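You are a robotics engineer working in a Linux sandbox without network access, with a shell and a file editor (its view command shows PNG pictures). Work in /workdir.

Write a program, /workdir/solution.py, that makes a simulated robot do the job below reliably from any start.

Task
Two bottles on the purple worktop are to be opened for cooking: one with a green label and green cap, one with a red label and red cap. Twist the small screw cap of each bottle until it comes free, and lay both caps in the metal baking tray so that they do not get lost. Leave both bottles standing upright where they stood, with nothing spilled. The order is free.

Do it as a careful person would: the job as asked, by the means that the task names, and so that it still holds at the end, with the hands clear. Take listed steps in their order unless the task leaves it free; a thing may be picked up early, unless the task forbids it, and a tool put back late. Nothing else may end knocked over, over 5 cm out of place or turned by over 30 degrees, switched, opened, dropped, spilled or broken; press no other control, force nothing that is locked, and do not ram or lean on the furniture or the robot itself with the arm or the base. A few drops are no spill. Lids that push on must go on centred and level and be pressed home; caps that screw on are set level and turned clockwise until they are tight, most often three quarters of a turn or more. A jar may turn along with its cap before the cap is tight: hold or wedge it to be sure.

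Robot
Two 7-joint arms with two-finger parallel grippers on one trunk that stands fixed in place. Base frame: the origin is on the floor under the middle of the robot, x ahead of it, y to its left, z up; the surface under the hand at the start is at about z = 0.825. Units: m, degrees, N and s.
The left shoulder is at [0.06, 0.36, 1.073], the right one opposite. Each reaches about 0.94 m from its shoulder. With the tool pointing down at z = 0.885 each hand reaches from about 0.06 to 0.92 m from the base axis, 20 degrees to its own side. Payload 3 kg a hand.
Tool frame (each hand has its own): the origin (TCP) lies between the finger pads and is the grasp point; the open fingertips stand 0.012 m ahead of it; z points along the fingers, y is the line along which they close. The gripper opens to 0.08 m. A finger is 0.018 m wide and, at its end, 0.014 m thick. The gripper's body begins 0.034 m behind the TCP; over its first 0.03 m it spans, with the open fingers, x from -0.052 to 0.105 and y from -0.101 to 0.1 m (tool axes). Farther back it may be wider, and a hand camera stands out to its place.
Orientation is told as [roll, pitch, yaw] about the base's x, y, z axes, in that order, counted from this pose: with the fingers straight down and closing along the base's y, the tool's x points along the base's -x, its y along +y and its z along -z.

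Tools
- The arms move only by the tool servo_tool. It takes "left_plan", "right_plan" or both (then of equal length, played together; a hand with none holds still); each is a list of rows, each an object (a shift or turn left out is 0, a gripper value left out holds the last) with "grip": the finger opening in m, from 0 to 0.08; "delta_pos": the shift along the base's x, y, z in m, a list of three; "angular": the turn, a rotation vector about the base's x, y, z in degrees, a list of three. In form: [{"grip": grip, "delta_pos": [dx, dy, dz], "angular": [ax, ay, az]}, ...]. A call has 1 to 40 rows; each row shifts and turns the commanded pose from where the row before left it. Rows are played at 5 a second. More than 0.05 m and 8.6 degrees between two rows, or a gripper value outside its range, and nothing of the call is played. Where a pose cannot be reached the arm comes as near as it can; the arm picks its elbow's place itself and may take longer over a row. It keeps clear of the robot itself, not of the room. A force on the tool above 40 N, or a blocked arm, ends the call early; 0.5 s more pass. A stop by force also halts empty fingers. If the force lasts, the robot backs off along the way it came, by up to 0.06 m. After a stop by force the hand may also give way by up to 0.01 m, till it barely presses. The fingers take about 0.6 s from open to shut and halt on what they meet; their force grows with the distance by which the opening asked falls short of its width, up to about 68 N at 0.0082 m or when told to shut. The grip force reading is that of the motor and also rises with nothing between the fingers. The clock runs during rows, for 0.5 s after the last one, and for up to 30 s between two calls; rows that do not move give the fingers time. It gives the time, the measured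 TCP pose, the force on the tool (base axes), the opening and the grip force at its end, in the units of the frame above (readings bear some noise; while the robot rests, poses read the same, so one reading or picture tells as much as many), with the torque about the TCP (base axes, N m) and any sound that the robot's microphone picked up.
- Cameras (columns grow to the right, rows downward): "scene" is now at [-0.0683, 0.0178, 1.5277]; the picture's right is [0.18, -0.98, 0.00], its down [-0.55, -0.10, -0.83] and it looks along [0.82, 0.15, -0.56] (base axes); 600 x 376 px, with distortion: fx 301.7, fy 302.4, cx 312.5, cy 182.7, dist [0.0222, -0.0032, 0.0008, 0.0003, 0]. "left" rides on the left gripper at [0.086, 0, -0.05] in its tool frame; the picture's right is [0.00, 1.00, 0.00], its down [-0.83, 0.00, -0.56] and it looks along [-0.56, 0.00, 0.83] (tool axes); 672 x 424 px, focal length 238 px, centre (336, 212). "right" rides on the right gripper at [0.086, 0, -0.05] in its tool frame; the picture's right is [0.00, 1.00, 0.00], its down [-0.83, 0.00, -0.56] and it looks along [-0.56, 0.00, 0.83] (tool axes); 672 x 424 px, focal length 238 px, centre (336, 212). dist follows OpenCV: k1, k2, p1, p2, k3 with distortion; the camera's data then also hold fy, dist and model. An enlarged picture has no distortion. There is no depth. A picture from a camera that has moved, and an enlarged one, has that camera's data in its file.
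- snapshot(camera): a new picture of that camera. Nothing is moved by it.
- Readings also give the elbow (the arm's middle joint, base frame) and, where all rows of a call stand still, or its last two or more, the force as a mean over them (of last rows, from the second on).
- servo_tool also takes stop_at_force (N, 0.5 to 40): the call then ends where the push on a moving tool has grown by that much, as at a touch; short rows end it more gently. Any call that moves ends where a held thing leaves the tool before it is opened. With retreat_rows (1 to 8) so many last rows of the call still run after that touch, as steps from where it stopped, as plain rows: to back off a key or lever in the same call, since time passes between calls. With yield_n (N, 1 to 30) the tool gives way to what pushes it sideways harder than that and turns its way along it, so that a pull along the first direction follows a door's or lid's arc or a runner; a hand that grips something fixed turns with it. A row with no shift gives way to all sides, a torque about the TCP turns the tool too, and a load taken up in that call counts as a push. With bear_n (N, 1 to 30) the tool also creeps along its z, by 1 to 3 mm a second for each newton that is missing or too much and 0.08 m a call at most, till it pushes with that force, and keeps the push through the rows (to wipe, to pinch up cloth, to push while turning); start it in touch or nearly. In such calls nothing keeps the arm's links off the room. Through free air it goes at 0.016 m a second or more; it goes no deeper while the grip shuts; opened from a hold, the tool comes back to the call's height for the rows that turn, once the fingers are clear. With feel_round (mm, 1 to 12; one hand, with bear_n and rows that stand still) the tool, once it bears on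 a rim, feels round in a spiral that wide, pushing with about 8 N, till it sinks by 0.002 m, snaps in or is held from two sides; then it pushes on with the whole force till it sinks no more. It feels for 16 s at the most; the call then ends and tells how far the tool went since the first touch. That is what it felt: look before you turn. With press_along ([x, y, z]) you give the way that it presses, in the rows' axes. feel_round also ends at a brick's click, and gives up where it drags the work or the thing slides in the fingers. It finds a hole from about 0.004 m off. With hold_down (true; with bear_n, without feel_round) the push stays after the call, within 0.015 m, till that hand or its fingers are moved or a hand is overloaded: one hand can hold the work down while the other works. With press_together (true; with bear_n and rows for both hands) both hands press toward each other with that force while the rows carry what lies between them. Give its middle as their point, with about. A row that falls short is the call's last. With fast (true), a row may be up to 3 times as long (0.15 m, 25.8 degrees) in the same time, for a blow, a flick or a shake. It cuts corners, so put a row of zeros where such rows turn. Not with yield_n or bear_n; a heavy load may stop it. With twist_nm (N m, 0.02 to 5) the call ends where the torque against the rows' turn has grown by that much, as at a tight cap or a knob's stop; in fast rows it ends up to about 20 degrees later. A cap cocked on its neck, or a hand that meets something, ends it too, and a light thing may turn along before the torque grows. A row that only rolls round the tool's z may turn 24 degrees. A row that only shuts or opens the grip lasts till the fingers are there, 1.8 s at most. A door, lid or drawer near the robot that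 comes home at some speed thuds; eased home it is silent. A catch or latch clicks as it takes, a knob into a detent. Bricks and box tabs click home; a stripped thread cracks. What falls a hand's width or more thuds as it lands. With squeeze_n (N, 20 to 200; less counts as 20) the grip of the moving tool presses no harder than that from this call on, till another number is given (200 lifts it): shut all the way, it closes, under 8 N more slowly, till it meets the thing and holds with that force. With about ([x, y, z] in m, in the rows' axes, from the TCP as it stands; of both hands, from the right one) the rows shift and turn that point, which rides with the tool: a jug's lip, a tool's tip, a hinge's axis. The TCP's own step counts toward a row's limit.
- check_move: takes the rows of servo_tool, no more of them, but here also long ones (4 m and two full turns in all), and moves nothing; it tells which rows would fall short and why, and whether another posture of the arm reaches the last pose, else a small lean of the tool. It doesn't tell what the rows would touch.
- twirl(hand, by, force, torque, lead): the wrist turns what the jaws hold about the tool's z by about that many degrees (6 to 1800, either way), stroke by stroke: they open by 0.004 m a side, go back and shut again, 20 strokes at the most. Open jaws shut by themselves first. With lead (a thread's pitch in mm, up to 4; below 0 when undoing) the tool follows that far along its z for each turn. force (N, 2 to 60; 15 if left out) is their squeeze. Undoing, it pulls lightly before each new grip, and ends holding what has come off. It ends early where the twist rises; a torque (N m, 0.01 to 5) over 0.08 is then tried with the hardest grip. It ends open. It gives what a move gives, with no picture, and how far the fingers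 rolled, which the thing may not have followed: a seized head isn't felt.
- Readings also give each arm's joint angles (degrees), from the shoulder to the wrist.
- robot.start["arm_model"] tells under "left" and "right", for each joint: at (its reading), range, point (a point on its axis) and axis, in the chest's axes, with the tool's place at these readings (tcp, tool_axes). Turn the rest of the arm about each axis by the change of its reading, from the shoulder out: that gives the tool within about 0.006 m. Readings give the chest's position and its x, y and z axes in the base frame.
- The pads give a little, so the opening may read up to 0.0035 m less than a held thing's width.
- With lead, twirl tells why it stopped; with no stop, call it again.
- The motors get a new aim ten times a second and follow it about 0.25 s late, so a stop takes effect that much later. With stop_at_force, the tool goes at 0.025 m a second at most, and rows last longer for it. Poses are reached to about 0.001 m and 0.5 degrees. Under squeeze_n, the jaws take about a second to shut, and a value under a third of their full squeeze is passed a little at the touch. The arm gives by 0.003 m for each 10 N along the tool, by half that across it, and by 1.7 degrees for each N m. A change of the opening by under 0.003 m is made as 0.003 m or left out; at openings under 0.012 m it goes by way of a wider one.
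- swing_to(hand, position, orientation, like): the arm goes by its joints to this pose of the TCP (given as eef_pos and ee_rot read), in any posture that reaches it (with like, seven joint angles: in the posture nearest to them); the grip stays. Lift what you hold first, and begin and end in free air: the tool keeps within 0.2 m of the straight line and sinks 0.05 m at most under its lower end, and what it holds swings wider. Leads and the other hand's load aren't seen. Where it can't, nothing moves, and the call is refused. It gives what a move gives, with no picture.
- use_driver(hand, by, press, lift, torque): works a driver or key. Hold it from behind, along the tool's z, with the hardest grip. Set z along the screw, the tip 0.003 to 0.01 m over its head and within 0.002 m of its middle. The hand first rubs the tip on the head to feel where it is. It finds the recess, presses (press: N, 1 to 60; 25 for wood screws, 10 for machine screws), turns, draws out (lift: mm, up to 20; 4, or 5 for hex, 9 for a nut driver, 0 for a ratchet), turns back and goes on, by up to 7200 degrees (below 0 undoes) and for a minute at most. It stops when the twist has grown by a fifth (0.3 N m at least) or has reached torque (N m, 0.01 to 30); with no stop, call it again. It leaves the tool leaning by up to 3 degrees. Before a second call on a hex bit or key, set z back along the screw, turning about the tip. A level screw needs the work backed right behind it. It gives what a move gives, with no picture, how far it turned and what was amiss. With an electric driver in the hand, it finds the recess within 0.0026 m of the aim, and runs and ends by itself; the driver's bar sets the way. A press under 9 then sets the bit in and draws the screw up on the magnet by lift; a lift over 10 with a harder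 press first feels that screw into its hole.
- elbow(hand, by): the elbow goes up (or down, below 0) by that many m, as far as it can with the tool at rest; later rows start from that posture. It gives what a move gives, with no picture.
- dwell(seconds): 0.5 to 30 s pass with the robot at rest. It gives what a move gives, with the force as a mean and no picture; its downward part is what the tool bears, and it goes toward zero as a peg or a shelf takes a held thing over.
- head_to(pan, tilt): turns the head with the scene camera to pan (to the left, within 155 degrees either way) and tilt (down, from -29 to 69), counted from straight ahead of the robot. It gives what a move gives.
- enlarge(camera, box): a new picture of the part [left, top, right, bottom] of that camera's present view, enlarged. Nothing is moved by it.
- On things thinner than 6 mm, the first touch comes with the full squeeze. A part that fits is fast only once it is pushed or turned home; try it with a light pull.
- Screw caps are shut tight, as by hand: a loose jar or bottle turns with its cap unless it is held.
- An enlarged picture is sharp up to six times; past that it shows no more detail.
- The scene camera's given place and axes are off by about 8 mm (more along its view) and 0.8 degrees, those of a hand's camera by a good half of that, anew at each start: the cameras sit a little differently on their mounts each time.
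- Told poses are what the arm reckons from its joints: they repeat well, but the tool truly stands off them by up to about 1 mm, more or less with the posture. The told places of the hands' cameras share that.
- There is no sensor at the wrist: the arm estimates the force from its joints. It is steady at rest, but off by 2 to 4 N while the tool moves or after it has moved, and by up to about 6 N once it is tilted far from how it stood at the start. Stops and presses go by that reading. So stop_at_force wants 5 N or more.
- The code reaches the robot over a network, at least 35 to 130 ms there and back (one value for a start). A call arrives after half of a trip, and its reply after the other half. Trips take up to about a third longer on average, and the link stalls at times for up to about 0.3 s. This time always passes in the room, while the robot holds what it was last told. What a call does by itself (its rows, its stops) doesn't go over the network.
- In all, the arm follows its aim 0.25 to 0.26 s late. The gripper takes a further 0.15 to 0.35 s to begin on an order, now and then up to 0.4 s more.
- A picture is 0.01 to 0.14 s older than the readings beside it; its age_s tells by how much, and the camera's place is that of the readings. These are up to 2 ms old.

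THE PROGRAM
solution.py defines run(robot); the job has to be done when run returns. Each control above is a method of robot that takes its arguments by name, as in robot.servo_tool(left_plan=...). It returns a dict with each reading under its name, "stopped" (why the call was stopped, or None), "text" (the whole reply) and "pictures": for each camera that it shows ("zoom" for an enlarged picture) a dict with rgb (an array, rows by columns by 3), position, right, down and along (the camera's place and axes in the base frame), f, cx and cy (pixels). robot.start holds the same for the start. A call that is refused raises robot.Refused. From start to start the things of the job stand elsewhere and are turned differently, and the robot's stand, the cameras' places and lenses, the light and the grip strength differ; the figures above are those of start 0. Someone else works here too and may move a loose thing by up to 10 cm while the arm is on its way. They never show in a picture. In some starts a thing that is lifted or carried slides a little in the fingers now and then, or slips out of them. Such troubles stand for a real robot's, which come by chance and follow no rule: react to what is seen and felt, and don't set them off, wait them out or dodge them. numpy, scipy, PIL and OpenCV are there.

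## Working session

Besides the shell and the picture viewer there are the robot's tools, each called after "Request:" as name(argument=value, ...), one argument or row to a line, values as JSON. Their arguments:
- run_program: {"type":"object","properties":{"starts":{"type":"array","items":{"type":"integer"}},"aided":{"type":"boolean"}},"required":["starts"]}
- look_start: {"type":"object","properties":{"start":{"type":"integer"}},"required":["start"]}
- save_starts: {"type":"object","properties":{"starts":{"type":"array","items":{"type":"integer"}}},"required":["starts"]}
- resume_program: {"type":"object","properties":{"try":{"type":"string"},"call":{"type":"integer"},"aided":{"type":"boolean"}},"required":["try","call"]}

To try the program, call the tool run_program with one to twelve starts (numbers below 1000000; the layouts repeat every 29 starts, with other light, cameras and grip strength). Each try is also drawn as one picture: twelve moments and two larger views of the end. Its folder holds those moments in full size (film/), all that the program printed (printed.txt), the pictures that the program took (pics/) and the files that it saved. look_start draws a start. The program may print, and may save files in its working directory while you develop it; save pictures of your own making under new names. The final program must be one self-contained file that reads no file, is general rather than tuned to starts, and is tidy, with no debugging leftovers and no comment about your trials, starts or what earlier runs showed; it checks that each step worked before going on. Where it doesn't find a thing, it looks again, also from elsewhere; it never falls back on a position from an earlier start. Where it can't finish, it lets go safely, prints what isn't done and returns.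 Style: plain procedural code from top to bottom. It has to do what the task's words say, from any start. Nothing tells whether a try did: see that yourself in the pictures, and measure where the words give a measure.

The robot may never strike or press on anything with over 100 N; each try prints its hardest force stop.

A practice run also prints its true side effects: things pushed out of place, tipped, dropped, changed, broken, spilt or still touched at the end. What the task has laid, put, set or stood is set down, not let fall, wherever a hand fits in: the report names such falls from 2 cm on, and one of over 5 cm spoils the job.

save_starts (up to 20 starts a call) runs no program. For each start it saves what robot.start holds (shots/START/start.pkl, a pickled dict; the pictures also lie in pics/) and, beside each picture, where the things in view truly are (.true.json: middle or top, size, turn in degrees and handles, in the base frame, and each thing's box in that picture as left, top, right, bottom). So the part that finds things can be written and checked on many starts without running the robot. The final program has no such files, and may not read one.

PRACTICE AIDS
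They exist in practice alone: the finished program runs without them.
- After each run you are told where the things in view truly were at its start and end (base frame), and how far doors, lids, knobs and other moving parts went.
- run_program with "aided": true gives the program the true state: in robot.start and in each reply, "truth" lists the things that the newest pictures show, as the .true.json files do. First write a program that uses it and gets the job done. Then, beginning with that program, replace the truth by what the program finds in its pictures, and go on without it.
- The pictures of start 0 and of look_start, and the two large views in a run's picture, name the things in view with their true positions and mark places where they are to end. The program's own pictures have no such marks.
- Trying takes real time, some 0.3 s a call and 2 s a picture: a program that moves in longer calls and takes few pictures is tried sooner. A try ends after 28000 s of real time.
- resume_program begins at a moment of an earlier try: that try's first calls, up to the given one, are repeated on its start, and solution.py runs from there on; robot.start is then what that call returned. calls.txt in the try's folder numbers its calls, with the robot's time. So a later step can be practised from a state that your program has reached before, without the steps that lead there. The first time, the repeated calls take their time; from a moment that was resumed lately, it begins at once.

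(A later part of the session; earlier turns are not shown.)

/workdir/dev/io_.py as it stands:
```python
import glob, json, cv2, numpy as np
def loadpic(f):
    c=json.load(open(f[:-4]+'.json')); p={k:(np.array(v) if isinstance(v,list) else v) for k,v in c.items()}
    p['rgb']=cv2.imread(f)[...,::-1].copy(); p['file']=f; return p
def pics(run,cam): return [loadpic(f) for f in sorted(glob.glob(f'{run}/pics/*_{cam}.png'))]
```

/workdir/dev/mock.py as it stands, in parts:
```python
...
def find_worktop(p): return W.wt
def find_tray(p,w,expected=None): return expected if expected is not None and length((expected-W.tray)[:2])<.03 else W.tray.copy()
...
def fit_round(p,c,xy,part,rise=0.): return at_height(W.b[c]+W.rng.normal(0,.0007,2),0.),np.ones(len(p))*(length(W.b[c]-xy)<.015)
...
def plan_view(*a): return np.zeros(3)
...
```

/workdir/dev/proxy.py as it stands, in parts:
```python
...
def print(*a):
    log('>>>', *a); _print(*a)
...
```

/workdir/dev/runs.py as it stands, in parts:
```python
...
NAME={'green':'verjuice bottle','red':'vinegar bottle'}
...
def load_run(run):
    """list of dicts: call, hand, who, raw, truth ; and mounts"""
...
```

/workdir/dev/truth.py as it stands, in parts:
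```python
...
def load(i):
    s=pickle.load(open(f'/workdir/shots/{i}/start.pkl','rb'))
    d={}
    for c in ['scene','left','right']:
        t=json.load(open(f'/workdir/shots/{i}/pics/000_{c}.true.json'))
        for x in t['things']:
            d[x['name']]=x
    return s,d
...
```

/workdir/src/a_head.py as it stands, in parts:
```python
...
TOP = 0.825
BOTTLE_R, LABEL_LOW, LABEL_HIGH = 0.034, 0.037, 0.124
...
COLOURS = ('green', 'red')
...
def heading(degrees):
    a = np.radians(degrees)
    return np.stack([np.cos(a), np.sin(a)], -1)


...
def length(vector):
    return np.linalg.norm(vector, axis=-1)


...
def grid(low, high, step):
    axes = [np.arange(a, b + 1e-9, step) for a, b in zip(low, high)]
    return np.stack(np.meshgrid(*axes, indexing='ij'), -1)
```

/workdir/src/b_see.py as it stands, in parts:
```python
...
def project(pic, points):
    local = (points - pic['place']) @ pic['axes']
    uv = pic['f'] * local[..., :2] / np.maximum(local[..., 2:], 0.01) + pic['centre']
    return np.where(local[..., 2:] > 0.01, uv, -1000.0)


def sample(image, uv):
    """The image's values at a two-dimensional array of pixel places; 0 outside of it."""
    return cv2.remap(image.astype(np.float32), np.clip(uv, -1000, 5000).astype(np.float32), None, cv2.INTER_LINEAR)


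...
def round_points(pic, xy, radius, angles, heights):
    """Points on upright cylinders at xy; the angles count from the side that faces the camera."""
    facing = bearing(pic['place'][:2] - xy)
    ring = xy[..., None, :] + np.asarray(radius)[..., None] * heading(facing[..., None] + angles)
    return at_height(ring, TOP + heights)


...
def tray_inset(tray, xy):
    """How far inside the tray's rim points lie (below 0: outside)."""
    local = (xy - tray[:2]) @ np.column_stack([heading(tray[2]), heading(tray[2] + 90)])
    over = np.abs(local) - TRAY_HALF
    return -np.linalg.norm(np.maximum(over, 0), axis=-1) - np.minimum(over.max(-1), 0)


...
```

```bash
cd /workdir && cat src/c_arm.py src/e_move.py
```

```text
# ---------------------------------------------------------------- the arms

# The hand and wrist as balls in the tool frame: x, y, z, radius.
HAND_BALLS = np.array(
    [(0, side * y, z, radius) for side in (1, -1) for y, z, radius in (
        (0.047, 0.002, 0.013), (0.054, -0.02, 0.016), (0.088, -0.049, 0.017), (0.025, -0.062, 0.032),
        (0.073, -0.064, 0.032), (0.073, -0.098, 0.032), (0.068, -0.128, 0.028))]
    + [(0.085, 0, -0.052, 0.022), (0.055, 0, -0.075, 0.025), (0, 0, -0.11, 0.047),
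       (0, 0, -0.165, 0.052), (0, 0, -0.235, 0.058)])
# The forearm as balls: back from the wrist, toward its side plate, radius.
FOREARM_BALLS = np.array([(0, 0, 0.062), (0, 0.07, 0.062), (0.08, 0.085, 0.045), (0.15, 0.06, 0.055),
                          (0.22, 0.01, 0.065), (0.3, 0, 0.07)])
BALL_RADII = np.concatenate([HAND_BALLS[:, 3], FOREARM_BALLS[:, 2], [0.11]])


def reading(cell, hand, name):
    return np.array(cell['now'][f'{hand}_{name}'])


def arm_model(start, hand):
    told = start['arm_model'][hand]
    chest, origin = np.array(start['chest axes']).T, np.array(start['chest position'])
    axis = np.array(told['axis']) @ chest.T
    return {'side': 1 if hand == 'left' else -1, 'at': np.array(told['at']), 'range': np.array(told['range']).T,
            'point': np.array(told['point']) @ chest.T + origin,
            'axis': axis / np.linalg.norm(axis, axis=1, keepdims=True),
            'tcp': chest @ told['tcp'] + origin,
            'tool': Rotation.from_matrix(chest @ np.array(told['tool_axes']).T).as_matrix()}


def forward(arm, q):
    """For rows of joint angles: the TCP, the tool's axes, and each joint's point and axis."""
    turn, shift = np.tile(np.eye(3), (len(q), 1, 1)), np.zeros((len(q), 3))
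    points, axes = np.empty((2, len(q), 7, 3))
    angle = np.radians(q - arm['at'])[..., None, None]
    for j in range(7):
        points[:, j], axes[:, j] = turn @ arm['point'][j] + shift, turn @ arm['axis'][j]
        k = np.cross(np.eye(3), arm['axis'][j])
        turn = turn @ (np.eye(3) + np.sin(angle[:, j]) * k + (1 - np.cos(angle[:, j])) * (k @ k))
        shift = points[:, j] - turn @ arm['point'][j]
    return turn @ arm['tcp'] + shift, turn @ arm['tool'], points, axes


def rotation_of(pose):
    return Rotation.from_euler('xyz', pose[..., 3:], degrees=True)


def inverse(arm, q, poses, rounds):
    """The joint angles nearest to q that reach tool poses, as the servo finds them, and the miss."""
    place, axes = poses[:, :3], rotation_of(poses).as_matrix() * [-1, 1, -1]
    for left in range(rounds, -1, -1):
        tcp, tool, points, joint_axes = forward(arm, q)
        miss = np.hstack([place - tcp, 0.3 * Rotation.from_matrix(axes @ tool.transpose(0, 2, 1)).as_rotvec()])
        if left:
            jac = np.concatenate([np.cross(joint_axes, tcp[:, None] - points), 0.3 * joint_axes], 2)
            step = (jac @ np.linalg.solve(jac.transpose(0, 2, 1) @ jac + 1e-4 * np.eye(6), miss[..., None]))[..., 0]
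            step /= np.maximum(1, 2 * np.abs(step).max(1, keepdims=True))
            q = np.clip(q + np.degrees(step), *arm['range'])
    return q, np.linalg.norm(miss, axis=1)


def balls(arm, q):
    """The middles of the balls that stand for the hand, forearm and elbow."""
    tcp, tool, points, axes = forward(arm, q)
    wrist, elbow = points[:, 4:5], points[:, 3:4]
    back, plate = arm['side'] * axes[:, 4:5], -arm['side'] * axes[:, 5:6]
    return np.concatenate([tcp[:, None] + HAND_BALLS[:, :3] @ tool.transpose(0, 2, 1),
                           wrist + FOREARM_BALLS[:, :1] * back + FOREARM_BALLS[:, 1:2] * plate, elbow], 1)


def posture(cell, hand, poses):
    """Joint angles with the elbow up, for poses from above or from the side, and the miss."""
    arm = cell['arms'][hand]
    swing = -arm['side'] * bearing(poses[:, :2] - arm['point'][0, :2])
    q = np.where(poses[:, 4:5] < -45, [[-25.0, 0, 10, 110, 105, 50, -130]], [[0.0, -20, 0, 110, 0, 90, 0]])
    q[:, 0] += swing
    return inverse(arm, q, poses, 14)


def hold_pose(stop, back=0.0, z=HOLD_Z):
    """The pose that holds a bottle at a stop (x, y, the hand's heading), or stands back from it."""
    place = at_height(stop[..., :2] - (HOLD_SHORT + back) * heading(stop[..., 2]), z)
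    return np.concatenate([place, stop[..., 2:] * [0, 0, 1] + [0, HOLD_PITCH, 0]], -1)


def stop_of(pose):
    """The stop at which this pose holds a bottle."""
    return at_height(pose[:2] + HOLD_SHORT * heading(pose[3] + pose[5]), pose[3] + pose[5])


def top_pose(xy, z, yaw):
    return np.concatenate([at_height(xy, z), np.asarray(yaw)[..., None] * [0, 0, 1]], -1)


def at_level(pose, z):
    return np.concatenate([at_height(pose[..., :2], z), pose[..., 3:]], -1)


def drawn_in(arm, pose, by):
    """A pose shifted level toward the arm's shoulder."""
    shift = np.asarray(by)[..., None] * heading(bearing(pose[..., :2] - arm['point'][0, :2]))
    return np.concatenate([pose[..., :2] - shift, pose[..., 2:]], -1)


def way_up(arm, stop, back):
    """The poses from beside a bottle up to where the arm can swing clear of everything."""
    return [hold_pose(stop, back), hold_pose(stop, back, ABOVE_Z), drawn_in(arm, hold_pose(stop, back, CLEAR_Z), 0.05)]


# ---------------------------------------------------------------- moving and looking

def measured(cell, hand):
    """The tool's pose as read, with its yaw counted in the same turn as the aim's."""
    pose = np.concatenate([reading(cell, hand, 'eef_pos'), reading(cell, hand, 'ee_rot')])
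    pose[5] += 360 * np.round((cell['aim'][hand][5] - pose[5]) / 360)
    return pose


def degrees_between(a, b):
    return np.degrees((rotation_of(a) * rotation_of(b).inv()).magnitude())


def rows_between(a, b, step):
    """Servo rows for a straight move that starts and ends softly, step metres a row on average."""
    count = int(max(length((b - a)[:3]) / step, np.abs(b - a)[3:].sum() / 5.4)) + 1
    poses = a + (b - a) * (0.5 - 0.5 * np.cos(np.linspace(0, np.pi, count + 1)))[:, None]
    turns = (rotation_of(poses[1:]) * rotation_of(poses[:-1]).inv()).as_rotvec(degrees=True)
    return [{'delta_pos': shift.tolist(), 'angular': turn.tolist()}
            for shift, turn in zip(np.diff(poses[:, :3], axis=0), turns)] + [{}]


def play(robot, cell, hand, target, step, **options):
    """Head for a pose. Gives the reason if the robot stopped on the way."""
    rows = rows_between(cell['aim'][hand], target, step)
    for first in range(0, len(rows), 40):
        cell['now'] = robot.servo_tool(**{f'{hand}_plan': rows[first:first + 40]}, **options)
        if cell['now']['stopped']:
            cell['aim'][hand] = measured(cell, hand)
            return cell['now']['stopped']
    cell['aim'][hand] = target.copy()
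    return None


def move(robot, cell, hand, target, step=0.03, **options):
    """Move a tool to a pose and check that it got there."""
    for _ in range(2):
        stopped = play(robot, cell, hand, target, step, **options)
        if stopped:
            raise Trouble(f'the {hand} hand was stopped: {stopped}')
        pose = measured(cell, hand)
        if length((pose - target)[:3]) < 0.004 and degrees_between(pose, target) < 2.5:
            return
        cell['aim'][hand] = pose
    raise Trouble(f'the {hand} hand fell short of its aim')


def swing(robot, cell, hand, pose, posture_wanted):
    """Move an arm by its joints, high above the bottles."""
    cell['now'] = robot.swing_to(hand=hand, position=pose[:3].tolist(), orientation=pose[3:].tolist(),
                                 like=posture_wanted.tolist())
    cell['aim'][hand] = pose.copy()
    if cell['now']['stopped'] or length((measured(cell, hand) - pose)[:3]) > 0.004:
        cell['aim'][hand] = measured(cell, hand)
        raise Trouble(f'the {hand} arm did not finish its swing')


def grip(robot, cell, hand, opening, squeeze=200):
    """Open or shut the fingers. Gives the opening reached."""
    cell['now'] = robot.servo_tool(**{f'{hand}_plan': [{'grip': opening}, {}, {}]}, squeeze_n=squeeze)
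    return reading(cell, hand, 'grip_width')


def snapshot(robot, hand):
    return robot.snapshot(camera=hand)['pictures'][hand]


def look(robot, cell, hand):
    return develop(snapshot(robot, hand), cell['mounts'][hand])
```

```bash
cd /workdir && cat src/d_plan.py
```

```text
# ---------------------------------------------------------------- planning

def tightness(room, least, plenty):
    """A cost: 0 with plenty of room, 1 with the least that will do, infinite with less."""
    return np.where(room < least, np.inf, ramp(room, plenty, least) ** 2)


def room_around(cell, middles, bottles, other_arm):
    """The smallest gap from an arm's balls to the bottles, the other arm and the kitchen."""
    (front, right), (back, left) = cell['worktop']
    x, y, z = np.moveaxis(middles, -1, 0)
    gaps = [back + 0.07 - x, y - right + 0.06, np.maximum(z - TOP - 0.005, left + 0.11 - y)]  # walls and stove
    gaps += [length(middles - at_height(np.broadcast_to(xy, x.shape + (2,)), np.minimum(z, TOP + 0.225))) - BOTTLE_R
             for xy in bottles]
    for centres, radii in ((other_arm, BALL_RADII + 0.015), (CORD + [front, right, TOP], 0.015)):
        gaps.append((cdist(middles.reshape(-1, 3), centres) - radii).min(1).reshape(x.shape))
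    return (np.minimum.reduce(gaps) - BALL_RADII).min(1)


def rehearse(cell, hand, q, route, bottles, other_q=None):
    """Follow routes (lists of poses, one row a route) from postures q. Gives the end postures and costs."""
    arm, other = cell['arms'][hand], OTHER[hand]
    other_arm = balls(cell['arms'][other], (cell['lookout'][other] if other_q is None else other_q)[None])[0]
    q, cost = q.copy(), np.zeros(len(q))
    for a, b in zip(route, route[1:]):
        steps = np.ceil(np.maximum(length((b - a)[:, :3]) / 0.03, length((b - a)[:, 3:]) / 10) + 1e-6)
        for step in range(1, int(steps.max(initial=0)) + 1):
            on = np.flatnonzero((step <= steps) & np.isfinite(cost))
            if len(on):
                q[on], miss = inverse(arm, q[on], a[on] + (b - a)[on] * (step / steps[on, None]), 2)
                play = np.minimum(q[on] - arm['range'][0], arm['range'][1] - q[on]).min(1)
                play = np.where(miss < 0.001, np.minimum(play, q[on, 3] - 30), 0)  # 30: the elbow is straight
                room = room_around(cell, balls(arm, q[on]), bottles, other_arm)
                cost[on] = np.maximum(cost[on], 0.5 * tightness(play, 5, 20) + tightness(room, 0.008, 0.05))
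    return q, cost


def best_of(ways, count):
    """The cheapest of many ways, each with its stops, first and last posture and cost."""
    order = np.argsort(ways['cost'])[:count]
    return {key: value[order[np.isfinite(ways['cost'][order])]] for key, value in ways.items()}


def ways_in(cell, hand, spots, others):
    """Ways to come down beside a bottle at any of these spots and put the fingers round it."""
    arm = cell['arms'][hand]
    inward = -arm['side'] * np.arange(12, 90, 6)
    spots = np.repeat(spots, len(inward), 0)
    stops = at_height(spots, bearing(spots - arm['point'][0, :2]) + np.resize(inward, len(spots)))
    route = way_up(arm, stops, STAND_OFF)[::-1] + [hold_pose(stops)]
    first, _ = posture(cell, hand, route[0])
    q, cost = rehearse(cell, hand, first, route[:1] + route, others)
    cost[first[:, 3] < 50] = np.inf  # a swing does not end with the elbow as straight as that
    for failed in cell['failed'][hand]:
        cost += 0.6 * (length((stops - failed) / [0.03, 0.03, 10]) < 1)
    return best_of({'stops': stops[:, None], 'first': first, 'q': q, 'cost': cost}, None)


def foot_cost(cell, a, b, others):
    """The cost of the gap from a bottle carried from a to b to the tray, the caps and the other bottle."""
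    path = a + (b - a) * np.linspace(0, 1, 25)[:, None, None]
    gaps = np.minimum.reduce([-tray_inset(cell['tray'], path) - BOTTLE_R]
                             + [length(path - xy) - CAP_R - BOTTLE_R for xy in cell['loose'].values()]
                             + [length(path - xy) - 2 * BOTTLE_R for xy in others])
    given = np.maximum(0.016 - np.minimum(gaps[0], np.maximum(gaps[-1], 0.004)), 0)  # an end may be narrow itself
    return tightness(gaps.min(0) + given, 0.012, 0.04)


def ways_on(cell, hand, ways, spots, others, spot_cost=0.0, turn=None):
    """Ways that go on to carry the bottle to one of the spots; with turn, that far from its first grasp."""
    arm = cell['arms'][hand]
    way, spot, choice = np.indices((len(ways['q']), len(spots), 3)).reshape(3, -1)
    last = ways['stops'][way, -1]
    if turn is None:
        inward = bearing(spots[spot] - arm['point'][0, :2]) - arm['side'] * (12 + 20 * choice)
        yaw, extra = np.where(choice == 0, last[:, 2], inward), 0.0
    else:
        yaw, extra = ways['stops'][way, 0, 2] + turn + 10 * (choice - 1), 0.3 * np.abs(choice - 1)
    stops = at_height(spots[spot], yaw)
    far = length((stops - last)[:, :2]) + 0.002 * np.abs(yaw - last[:, 2])
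    cost = (ways['cost'][way] + np.broadcast_to(spot_cost, len(spots))[spot] + extra + far + 0.1 * (far > 0.001)
            + foot_cost(cell, last[:, :2], stops[:, :2], others))
    ways = best_of({'stops': np.concatenate([ways['stops'][way], stops[:, None]], 1),
                    'first': ways['first'][way], 'q': ways['q'][way], 'cost': cost}, 1200)
    route = [hold_pose(ways['stops'][:, k]) for k in (-2, -1)]
    q, cost = rehearse(cell, hand, ways['q'], route, others)
    return best_of(dict(ways, q=q, cost=ways['cost'] + cost), 150)


def way_out_cost(cell, hand, ways, others):
    """What it costs to let go at the end of each way and rise."""
    stops = ways['stops'][:, -1]
    return rehearse(cell, hand, ways['q'], [hold_pose(stops)] + way_up(cell['arms'][hand], stops, BACK_OFF), others)[1]


def free_spots(cell, step, others):
    """Spots on the worktop where a bottle can be set down."""
    spots = grid(cell['worktop'][0] + 0.06, cell['worktop'][1] - 0.07, step).reshape(-1, 2)
    gaps = [-tray_inset(cell['tray'], spots) - 0.07] + [length(spots - xy) - 0.12 for xy in others]
    return spots[np.minimum.reduce(gaps) > 0]


def work_spots(cell, others, also):
    """Spots where the right hand reaches a bottle's cap from above, and what each costs."""
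    spots = np.vstack([free_spots(cell, 0.03, others), also])
    reach = length(spots - cell['arms']['right']['point'][0, :2])
    cost = 0.3 * tightness(-reach, -0.725, -0.66) + tightness(reach, 0.42, 0.5)
    return spots[np.isfinite(cost)], cost[np.isfinite(cost)]


def plan_trip(cell, hand, colour, bottle, others, uncap, goal, goal_cost=0.0):
    """One hold of a bottle: perhaps to a work spot to be opened, then to a goal.

    The goal is 'home', 'stay' (at the work spot) or an array of spots to choose from.
    Gives a list of that one trip, or None.
    """
    ways = ways_in(cell, hand, bottle['at'][None], others)
    if uncap:
        spots, cost = work_spots(cell, others, [bottle['at'], bottle['home']])
        ways = ways_on(cell, hand, ways, spots, others, cost)
        ways['cost'] += 0.5 * np.minimum(way_out_cost(cell, hand, ways, others), 1.5)
    if not isinstance(goal, str):
        ways = ways_on(cell, hand, ways, goal, others, goal_cost)
    elif goal == 'home':
        ways = ways_on(cell, hand, ways, bottle['home'][None], others, turn=-bottle['turned'])
    ways = best_of(dict(ways, cost=ways['cost'] + way_out_cost(cell, hand, ways, others)), 1)
    if not len(ways['cost']):
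        return None
    stops = ways['stops'][0]
    after = dict(bottle, at=stops[-1, :2], turned=bottle['turned'] + stops[-1, 2] - stops[0, 2],
                 capped=bottle['capped'] and not uncap)
    return [{'hand': hand, 'colour': colour, 'stops': stops, 'first': ways['first'][0], 'uncap': uncap,
             'after': after, 'cost': 1.0 + ways['cost'][0]}]


def cost_of(trips):
    return np.inf if trips is None else sum(trip['cost'] for trip in trips)


def at_home(bottle):
    return length(bottle['at'] - bottle['home']) < 0.012


def plan_bottle(cell, colour, bottle, others, fetch=True):
    """Trips that leave one bottle open and at its place while the other stands still; or None."""
    if not bottle['capped']:
        if at_home(bottle):
            return []
        return min((plan_trip(cell, hand, colour, bottle, others, False, 'home') for hand in HANDS), key=cost_of)
    plans = [plan_trip(cell, 'left', colour, bottle, others, True, 'home')]
    if cost_of(plans[0]) > 3.5:
        openings = [plan_trip(cell, 'left', colour, bottle, others, True, 'stay')]
        if fetch:
            spots, cost = work_spots(cell, others, np.empty((0, 2)))
            handy = ways_in(cell, 'left', spots, others)
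            takes = np.where(cdist(spots, handy['stops'][:, 0, :2]) < 1e-6, handy['cost'], np.inf)
            openings.append(plan_trip(cell, 'right', colour, bottle, others, False, spots,
                                      cost + 2 * takes.min(1, initial=np.inf)))
        for opening in filter(None, openings):
            rest = plan_bottle(cell, colour, opening[0]['after'], others, False)
            plans.append(None if rest is None else opening + rest)
    return min(plans, key=cost_of)


def plan_both(cell, bottles, first):
    """Trips that finish one bottle and then the other; or None."""
    second = OTHER[first]
    early = plan_bottle(cell, first, bottles[first], [bottles[second]['at']])
    late = None if early is None else plan_bottle(cell, second, bottles[second], [bottles[first]['home']])
    return None if late is None else early + late


def plan_job(cell):
    """Trips that finish the job. Where one bottle hinders work on the other, it is set aside first."""
    bottles = cell['bottles']
    plans = [plan_both(cell, bottles, first) for first in COLOURS]
    for first in COLOURS:
        needed, aside = bottles[first], OTHER[first]
        alone = plan_bottle(cell, first, needed, []) if min(map(cost_of, plans)) > 6 else None
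        if not alone or min(map(cost_of, plans)) < cost_of(alone) + 4:
            continue
        stops = np.vstack([np.linspace(a, b, 6) for trip in alone for a, b in zip(trip['stops'], trip['stops'][1:])])
        swept = np.vstack([hold_pose(stops, back)[:, :2] for back in (0, 0.1, 0.2, 0.3)])
        spots = free_spots(cell, 0.05, [needed['at']])
        cost = tightness(cdist(spots, swept).min(1), 0.16, 0.28)
        for hand in HANDS:
            opening = plan_trip(cell, hand, aside, bottles[aside], [needed['at']], False, spots, cost)
            rest = opening and plan_both(cell, dict(bottles, **{aside: opening[0]['after']}), first)
            plans.append(opening + rest if rest else None)
    if not any(plans):
        plans = [plan_bottle(cell, colour, bottles[colour], [bottles[OTHER[colour]]['at']]) for colour in COLOURS]
    return min(filter(None, plans), key=cost_of, default=[])


def way_down(cell, hand, spots, spot_cost):
    """The best way to bring the fingers down on one of these spots: a high pose and a low one; or None."""
    arm, turns = cell['arms'][hand], np.arange(-60, 181, 20)
    cost, spots = np.repeat(spot_cost, len(turns)), np.repeat(spots, len(turns), 0)
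    outward = spots - arm['point'][0, :2]
    low = top_pose(spots, CAP_LOOK_Z, bearing(outward) - arm['side'] * np.resize(turns, len(spots)))
    high = drawn_in(arm, at_level(low, CAP_TRAVEL_Z), np.maximum(length(outward) - 0.69, 0))
    here, q = (np.tile(now, (len(spots), 1)) for now in (cell['aim'][hand], reading(cell, hand, 'joint angles')))
    bottles = [bottle['at'] for bottle in cell['bottles'].values()]
    cost = cost + rehearse(cell, hand, q, [here, high, low, at_level(low, TOP + CAP_GRIP)], bottles,
                           reading(cell, OTHER[hand], 'joint angles'))[1]
    fingers = spots + np.array([-0.04, -0.02, 0.02, 0.04])[:, None, None] * heading(low[:, 5] + 90)
    gaps = ([np.abs(tray_inset(cell['tray'], fingers) - 0.01) - 0.01]
            + [np.where(length(spots - xy) > 0.01, length(fingers - xy) - CAP_R, 1) for xy in cell['loose'].values()])
    cost += 0.3 * tightness(np.minimum.reduce(gaps).min(0), 0.008, 0.03) + 0.001 * np.abs(low - here)[:, 5]
    debug('way down', hand, cost.min(initial=np.inf))
    return (high[cost.argmin()], low[cost.argmin()]) if np.isfinite(cost).any() else None


def laying_spots(cell, hand, blocked):
    """Spots for a cap and what each costs: in the tray or, failing that, on the worktop near it."""
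    spots = grid(cell['worktop'][0] + 0.05, cell['worktop'][1] - 0.03, 0.025).reshape(-1, 2)
    spots = spots[length(spots - cell['arms'][hand]['point'][0, :2]) < 0.82]
    inset = tray_inset(cell['tray'], spots)
    taken = [*blocked, *cell['loose'].values(), *(bottle['home'] for bottle in cell['bottles'].values())]
    room = np.minimum.reduce([np.abs(inset)] + [length(spots - xy) - 0.01 for xy in taken])
    cost = (0.5 * tightness(room, 0.055, 0.1) + length(spots - cell['aim'][hand][:2])
            + np.where(inset > 0, 0, 5 - 10 * inset))
    best = np.argsort(cost)[:100]
    return spots[best], cost[best]
```

```bash
cd /workdir && cat dev/runs.py dev/proxy.py dev/t20.py build.py; ls runs | head -60
```

```text
import sys,time,pickle,re,os,glob; sys.path.insert(0,'/workdir/dev')
exec(open('/workdir/dev/io_.py').read())
for f in sorted(glob.glob('/workdir/src/*.py')): exec(open(f).read())
DBG=[]
def debug(*a): DBG.append(a)
np.set_printoptions(precision=2, suppress=True, linewidth=200)
NAME={'green':'verjuice bottle','red':'vinegar bottle'}
class Lazy(dict):
    def __missing__(s,k):
        if k=='raw': return loadpic(s['file'])
        if k=='pic': return develop(s['raw'],s['mount'])
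        raise KeyError(k)
def load_run(run):
    """list of dicts: call, hand, who, raw, truth ; and mounts"""
    snaps=[int(l.split()[0]) for l in open(run+'/calls.txt') if 'snapshot' in l]
    files=[f for f in sorted(glob.glob(run+'/pics/*.png')) if not os.path.basename(f).startswith('000')]
    log=run+'/log.txt' if os.path.exists(run+'/log.txt') else run+'/printed.txt'
    who={}; truth={}; at={}; n=0
    for l in open(log):
        m=re.match(r'(\d+) ',l)
        if m:
            for k in range(n,int(m.group(1))): at[k]=dict(truth)
            n=int(m.group(1))
            if ' pic ' in l: who[n]=l.split()[3]
        m=re.match(r'\s+TRUTH (.*?) \[(.*?)\] yaw (\S+) tilt (\S+)',l)
        if m: truth[m.group(1)]=np.array(eval(m.group(2))+(float(m.group(3)),float(m.group(4))))
    out=[Lazy({'call':c,'hand':f[:-4].split('_')[-1],'who':who.get(c,'survey'),'file':f,'truth':at.get(c,truth)}) for c,f in zip(snaps,files)]
    mf='/workdir/dev/m_'+os.path.basename(run)+'.pkl'
    if not os.path.exists(mf):
        pickle.dump({h:calibrate([loadpic(f'{run}/pics/000_{h}.png')]+[o['raw'] for o in out[:10] if o['hand']==h]) for h in HANDS},open(mf,'wb'))
    M=pickle.load(open(mf,'rb'))
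    for o in out: o['mount']=M[o['hand']]
    return out
def draw(o,colour,xy,part):
    im=cv2.resize(o['raw']['rgb'],None,fx=1,fy=1).copy(); uv,n=outline(o['pic'],xy,part)
    e,c=edges_near(o['pic']['image'],o['pic'][colour],uv,n,6)
    for p,q,k in zip(uv,e,c):
        if np.all(np.abs(p)<2000):
            cv2.circle(im,tuple(int(x) for x in p.round()),1,(0,255,255),-1)
            if k: cv2.circle(im,tuple(int(x) for x in q.round()),3,(255,255,0),1)
    return im
def sheet(ims,cols,sc=0.75):
    ims=[cv2.resize(i,None,fx=sc,fy=sc,interpolation=cv2.INTER_AREA) for i in ims]
    while len(ims)%cols: ims.append(ims[0]*0)
    cv2.imwrite('/workdir/dev/a.png',np.vstack([np.hstack(ims[i:i+cols]) for i in range(0,len(ims),cols)])[...,::-1])


# ======== development only
np.set_printoptions(precision=3, suppress=True, linewidth=220)
_print = print
def log(*a):
    with open('log.txt', 'a') as f: _print(*a, file=f)
def print(*a):
    log('>>>', *a); _print(*a)
def debug(*a): log('   #', *a)
def show(p):
    return 'NONE' if p is None else f'{cost_of(p):.1f} '+' '.join(f"{t['hand'][0].upper()}:{t['colour'][0]}{'*' if t['uncap'] else ''}({t['cost']:.1f},{t['stops'].round(2).tolist()})" for t in p)
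class Proxy:
    def __init__(s, robot):
        s.r = robot; s.start = robot.start; s.Refused = robot.Refused; s.n = 0; s.last = {}
        s.truth(robot.start)
    def truth(s, r):
        for t in r.get('truth') or []:
            name = t['name']
            if name not in ('verjuice bottle', 'vinegar bottle', 'baking tray', 'lid'): continue
            v = np.array(list(t['centre']) + [t['yaw'] / 2000, t['tilt'] / 1000])
            old = s.last.setdefault(name, [])
            if not any(np.abs(v - o).max() < 0.0025 for o in old):
                log('      TRUTH', name, t['centre'], 'yaw', t['yaw'], 'tilt', t['tilt'])
                old.append(v); del old[:-(3 if name == 'lid' else 1)]
    def __getattr__(s, name):
        def call(**kw):
            import sys
            f = sys._getframe(1); who = []
            while f and f.f_code.co_name not in ('run', '_run'):
                who.append(f.f_code.co_name); f = f.f_back
            who = [w for w in who if w not in ('play', 'move', 'snapshot', 'look', '<listcomp>', 'make_trip')][::-1]
            s.n += 1
            try:
                r = getattr(s.r, name)(**kw)
            except s.Refused as e:
                log(s.n, name, 'REFUSED', e); raise
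            hand = kw.get('hand') or kw.get('camera') or ('left' if 'left_plan' in kw else 'right')
            if name in ('snapshot', 'enlarge'):
                if 'survey_views' not in who: log(s.n, 'pic', hand, '>'.join(who))
            elif 'survey_views' not in who or r['stopped']:
                extra = [l for l in r['text'].split('\n') if not l.startswith(('left_', 'right_', 'chest', 'head pan', 'time_s', 'stopped')) and 'joints allow' not in l]
                log(s.n, f"t={r['time_s']}", '>'.join(who), name[:5], hand[0].upper(), r[hand + '_eef_pos'], r[hand + '_ee_rot'], 'F', r[hand + '_contact_force'], 'M', r[hand + '_moment'],
                      'w', r[hand + '_grip_width'], r[hand + '_gripper_force'], 'q', [round(x) for x in r[hand + '_joint angles']], *(['STOP:', r['stopped']] if r['stopped'] else []), *extra)
            s.truth(r)
            return r
        return call
_run = run
def run(robot):
    _run(Proxy(robot))
exec(open('dev/runs.py').read())
ims=[]
def get(R,call): return next(o for o in R if o['call']==call)
for st,calls,c,xy in ((13,(34,35),'green',(.866,.088)),(25,(108,),'green',(.967,.497)),(13,(333,),'red',(.919,.4915)),(23,(150,151),None,None),(28,(118,),None,None)):
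    R=load_run(f'runs/008_start{st}'); P=[get(R,k) for k in calls]
    for o in P:
        if c:
            im=draw(o,c,at_height(xy,0),'label'); print(st,o['truth'][NAME[c]])
            uv,_=outline(o['pic'],at_height(o['truth'][NAME[c]][:2],0),'label')
            for p in uv:
                if np.abs(p).max()<2000: cv2.circle(im,tuple(int(x) for x in p.round()),1,(255,0,0),-1)
        else:
            im=o['raw']['rgb'].copy(); wt=find_worktop([o['pic'] for o in R[:10]]); t0=find_tray([o['pic'] for o in R[:10]],wt); t1=find_tray([o['pic'] for o in P],wt); print(st,t0,t1,o['truth']['baking tray'])
            for t,col in ((t0,(255,0,0)),(t1,(0,255,255))):
                cs=t[:2]+np.array([(1,1),(1,-1),(-1,-1),(-1,1)])*TRAY_HALF@np.array([heading(t[2]),heading(t[2]+90)])
                pts=np.linspace(cs,np.roll(cs,1,0),30).reshape(-1,2)
                for p in project(o['pic'],at_height(pts,TOP+.015)):
                    if np.abs(p).max()<2000: cv2.circle(im,tuple(int(x) for x in p.round()),1,col,-1)
        ims.append(im)
sheet(ims,3,0.9)
import sys, glob, re
s = ''.join(open(f).read() for f in sorted(glob.glob('/workdir/src/*.py')))
if 'final' in sys.argv:
    s = ''.join(l for l in s.splitlines(True) if not re.match(r'\s*debug\(', l))
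else:
    s += open('/workdir/dev/proxy.py').read()
compile(s, 'solution.py', 'exec')
open('/workdir/solution.py', 'w').write(s)
print(len(s.splitlines()), 'lines')
003_start0
004_start7
005_start0
005_start1
005_start11
005_start15
005_start23
005_start26
005_start3
005_start8
006_start22
007_start0
007_start1
007_start10
007_start11
007_start14
007_start17
007_start18
007_start19
007_start23
007_start24
007_start26
007_start7
008_start1
008_start10
008_start13
008_start18
008_start2
008_start21
008_start23
008_start25
008_start28
008_start5
008_start7
008_start9
```

```bash
cd /workdir && cat > dev/t21.py <<'EOF'
# statistics of the "still there" tests, on recorded watch events
exec(open('dev/runs.py').read())
rng=np.random.default_rng(0)
def label_score(pics,colour,cells):
    angles, heights = np.meshgrid([-55, -28, 0, 28, 55], np.linspace(LABEL_LOW + 0.008, LABEL_HIGH - 0.008, 5))
    around = np.array([(BOTTLE_R + 0.012, a, h) for a in (-85, 85) for h in (0.05, 0.08, 0.11)]
                      + [(BOTTLE_R, a, h) for a in (-30, 0, 30) for h in (LABEL_LOW - 0.014, LABEL_HIGH + 0.014)])
    score = np.zeros(len(cells))
    for pic in pics:
        inside = sample(pic[colour], project(pic, round_points(pic, cells, BOTTLE_R, angles.ravel(), heights.ravel())))
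        outside = sample(pic[colour], project(pic, round_points(pic, cells, *around.T)))
        score += np.maximum(inside.mean(1) - 1.5 * outside.mean(1), 0)
    return score
out=[]
for run in sys.argv[2:]:
    R=load_run(run)
    P=[o['pic'] for o in R[:10]]; wt=find_worktop(P); tray=find_tray(P,wt); del P
    ev=[]
    for o in R:
        if o['who'].endswith('watch') or o['who'].endswith('lay_cap'):
            if ev and ev[-1][-1]['call']==o['call']-1 and ev[-1][-1]['who']==o['who'] and len(ev[-1])<2 and o['hand']!=ev[-1][-1]['hand']: ev[-1].append(o)
            else: ev.append([o])
    for e in ev:
        pics=[o['pic'] for o in e]; rec={'run':run,'call':e[0]['call'],'who':e[0]['who'],'z':[p['place'][2] for p in pics]}
        rec['tray']={}
        for d in (0,.03,.05,.08):
            t=tray+np.append(d*heading(rng.uniform(0,360)),0)
            cells=t[:2]+grid((-.23,-.23),(.23,.23),.006)
            ins=tray_inset(t,cells)
            views=[plan_view([p],'purple',cells,TOP+.015) for p in pics]
            both=plan_view(pics,'purple',cells,TOP+.015)
            rec['tray'][d]=[both[ins>.012].mean(),np.max(views,0)[ins>.012].mean(),np.max(views,0)[ins>.02].mean()]
        for c in COLOURS:
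            if NAME[c] not in e[0]['truth']: continue
            tr=e[0]['truth'][NAME[c]]
            if tr[2]>0.955 and 'haul' in e[0]['who']: continue
            xy=tr[:2]
            cells=grid(xy-.2,xy+.2,.006).reshape(-1,2); s=label_score(pics,c,cells)
            place,fits=fit_round(pics,c,cells[s.argmax()],'label')
            r={'best':s.max(),'fit':fits.max(),'err':length(place[:2]-xy),'rise':place[2],'z':tr[2],'dist':min(length(p['place'][:2]-xy) for p in pics)}
            for d in (0,.03,.05,.08):
                ex=xy+d*heading(rng.uniform(0,360))
                r[d]=s[length(cells-ex)<.01].max()
            rec[c]=r
        out.append(rec)
pickle.dump(out,open(sys.argv[1],'wb'))
EOF
export OMP_NUM_THREADS=1; (time python3 dev/t21.py dev/w1.pkl runs/008_start{1,10,13,18,2,21}) 2>&1 | tail -4 & (python3 dev/t21.py dev/w2.pkl runs/008_start{23,25,28,5,7,9} 2>&1 | tail -3); wait
```

```text
real	1m2.936s
user	0m58.326s
sys	0m1.382s
```

```bash
cd /workdir && cat > dev/t22.py <<'EOF'
import pickle,numpy as np
np.set_printoptions(precision=3,suppress=True,linewidth=200)
O=pickle.load(open('dev/w1.pkl','rb'))+pickle.load(open('dev/w2.pkl','rb'))
print(len(O))
for k in range(3):
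    print('variant',k)
    for d in (0,.03,.05,.08):
        v=np.array([o['tray'][d][k] for o in O]); print(d,np.percentile(v,[5,25,50,75,95,99,100]))
for o in sorted(O,key=lambda o:-o['tray'][0][2])[:12]: print(o['run'],o['call'],o['who'],np.array(o['z']),np.array(o['tray'][0]))
B=[(o,c,o[c]) for o in O for c in('green','red') if c in o and o[c]['best']>.35 and o[c]['fit']>.55 and abs(o[c]['rise'])<.006]
print(len(B))
for d in (0,.03,.05,.08):
    print(d,'diff',np.percentile([r['best']-r[d] for o,c,r in B],[5,25,50,75,95,99,100]),'ratio',np.percentile([r[d]/r['best'] for o,c,r in B],[0,1,5,25,50,75,95]))
for o,c,r in sorted(B,key=lambda b:-b[2]['err'])[:14]: print(o['run'],o['call'],o['who'],c,{k:round(float(v),3) for k,v in r.items()})
EOF
python3 dev/t22.py
```

```text
552
variant 0
0 [0.    0.    0.    0.    0.    0.    0.003]
0.03 [0.    0.005 0.017 0.03  0.049 0.058 0.07 ]
0.05 [0.    0.034 0.063 0.094 0.131 0.149 0.157]
0.08 [0.    0.073 0.142 0.193 0.256 0.278 0.299]
variant 1
0 [0.    0.    0.    0.    0.    0.001 0.003]
0.03 [0.    0.005 0.021 0.039 0.055 0.065 0.087]
0.05 [0.    0.041 0.079 0.112 0.14  0.152 0.163]
0.08 [0.    0.088 0.173 0.231 0.275 0.289 0.306]
variant 2
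0 [0.    0.    0.    0.    0.    0.    0.003]
0.03 [0.    0.    0.002 0.011 0.03  0.039 0.057]
0.05 [0.    0.023 0.054 0.081 0.11  0.123 0.127]
0.08 [0.    0.076 0.15  0.203 0.247 0.262 0.284]
runs/008_start7 177 work>carry>haul>watch [1.302] [0.003 0.003 0.003]
runs/008_start5 34 work>take_bottle>watch [0.944 1.312] [0.001 0.002 0.002]
runs/008_start13 315 work>take_bottle>watch [0.88  1.303] [0.001 0.003 0.001]
runs/008_start13 458 work>take_bottle>watch [0.942 1.303] [0.001 0.002 0.001]
runs/008_start13 455 work>take_bottle>watch [1.002 1.303] [0.001 0.002 0.001]
runs/008_start13 461 work>take_bottle>watch [0.881 1.303] [0.    0.001 0.001]
runs/008_start9 131 work>lay_cap [0.938] [0. 0. 0.]
runs/008_start1 130 work>take_bottle>watch [1.005 1.298] [0.    0.001 0.   ]
runs/008_start7 68 work>carry>haul>watch [1.302] [0. 0. 0.]
runs/008_start9 136 work>lay_cap [0.937] [0. 0. 0.]
runs/008_start25 37 work>take_bottle>watch [0.883 1.298] [0. 0. 0.]
runs/008_start7 59 work>carry>haul>watch [1.302] [0. 0. 0.]
764
0 diff [0.    0.    0.    0.    0.044 0.107 0.279] ratio [0.723 0.867 0.949 1.    1.    1.    1.   ]
0.03 diff [0.25  0.533 0.677 0.853 1.292 1.445 1.563] ratio [0.    0.053 0.142 0.276 0.366 0.474 0.714]
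0.05 diff [0.572 0.774 0.89  1.152 1.712 1.845 1.961] ratio [0.    0.    0.    0.035 0.112 0.203 0.407]
0.08 diff [0.74  0.881 0.977 1.392 1.852 1.943 1.977] ratio [0.    0.    0.    0.    0.    0.014 0.153]
runs/008_start13 34 work>take_bottle>watch green {'best': 0.902, 'fit': 0.595, 'err': 0.058, 'rise': 0.002, 'z': 0.949, 'dist': 0.155, 0: 0.752, 0.03: 0.273, 0.05: 0.045, 0.08: 0.169}
runs/008_start13 186 work>take_bottle>watch green {'best': 0.898, 'fit': 0.571, 'err': 0.058, 'rise': 0.003, 'z': 0.949, 'dist': 0.154, 0: 0.714, 0.03: 0.201, 0.05: 0.131, 0.08: 0.0}
runs/008_start13 148 work>take_bottle>watch green {'best': 1.009, 'fit': 0.619, 'err': 0.054, 'rise': 0.002, 'z': 0.949, 'dist': 0.154, 0: 0.729, 0.03: 0.387, 0.05: 0.21, 0.08: 0.0}
runs/008_start13 224 work>take_bottle>watch green {'best': 0.976, 'fit': 0.634, 'err': 0.05, 'rise': 0.002, 'z': 0.949, 'dist': 0.155, 0: 0.732, 0.03: 0.377, 0.05: 0.151, 0.08: 0.0}
runs/008_start13 72 work>take_bottle>watch green {'best': 0.992, 'fit': 0.595, 'err': 0.049, 'rise': 0.002, 'z': 0.949, 'dist': 0.154, 0: 0.764, 0.03: 0.168, 0.05: 0.241, 0.08: 0.08}
runs/008_start13 110 work>take_bottle>watch green {'best': 0.992, 'fit': 0.634, 'err': 0.049, 'rise': 0.002, 'z': 0.949, 'dist': 0.155, 0: 0.749, 0.03: 0.289, 0.05: 0.235, 0.08: 0.116}
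runs/008_start25 493 work>carry>haul>watch green {'best': 0.801, 'fit': 0.661, 'err': 0.038, 'rise': -0.0, 'z': 0.949, 'dist': 1.1, 0: 0.778, 0.03: 0.267, 0.05: 0.209, 0.08: 0.0}
runs/008_start25 383 work>carry>haul>watch green {'best': 0.817, 'fit': 0.661, 'err': 0.035, 'rise': -0.0, 'z': 0.949, 'dist': 1.1, 0: 0.772, 0.03: 0.567, 0.05: 0.232, 0.08: 0.0}
runs/008_start25 218 work>carry>haul>watch green {'best': 0.822, 'fit': 0.679, 'err': 0.033, 'rise': 0.0, 'z': 0.949, 'dist': 1.099, 0: 0.777, 0.03: 0.808, 0.05: 0.0, 0.08: 0.0}
runs/008_start25 163 work>carry>haul>watch green {'best': 0.834, 'fit': 0.661, 'err': 0.032, 'rise': -0.0, 'z': 0.949, 'dist': 1.1, 0: 0.781, 0.03: 0.19, 0.05: 0.042, 0.08: 0.0}
runs/008_start25 273 work>carry>haul>watch green {'best': 0.838, 'fit': 0.661, 'err': 0.032, 'rise': -0.0, 'z': 0.949, 'dist': 1.1, 0: 0.759, 0.03: 0.211, 0.05: 0.248, 0.08: 0.0}
runs/008_start25 438 work>carry>haul>watch green {'best': 0.837, 'fit': 0.679, 'err': 0.032, 'rise': -0.0, 'z': 0.949, 'dist': 1.1, 0: 0.784, 0.03: 0.186, 0.05: 0.0, 0.08: 0.0}
runs/008_start25 108 work>carry>haul>watch green {'best': 0.784, 'fit': 0.571, 'err': 0.027, 'rise': -0.0, 'z': 0.949, 'dist': 1.1, 0: 0.736, 0.03: 0.619, 0.05: 0.0, 0.08: 0.0}
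runs/008_start13 333 work>carry>haul>watch red {'best': 0.705, 'fit': 0.625, 'err': 0.026, 'rise': -0.0, 'z': 0.949, 'dist': 1.068, 0: 0.66, 0.03: 0.458, 0.05: 0.081, 0.08: 0.0}
```

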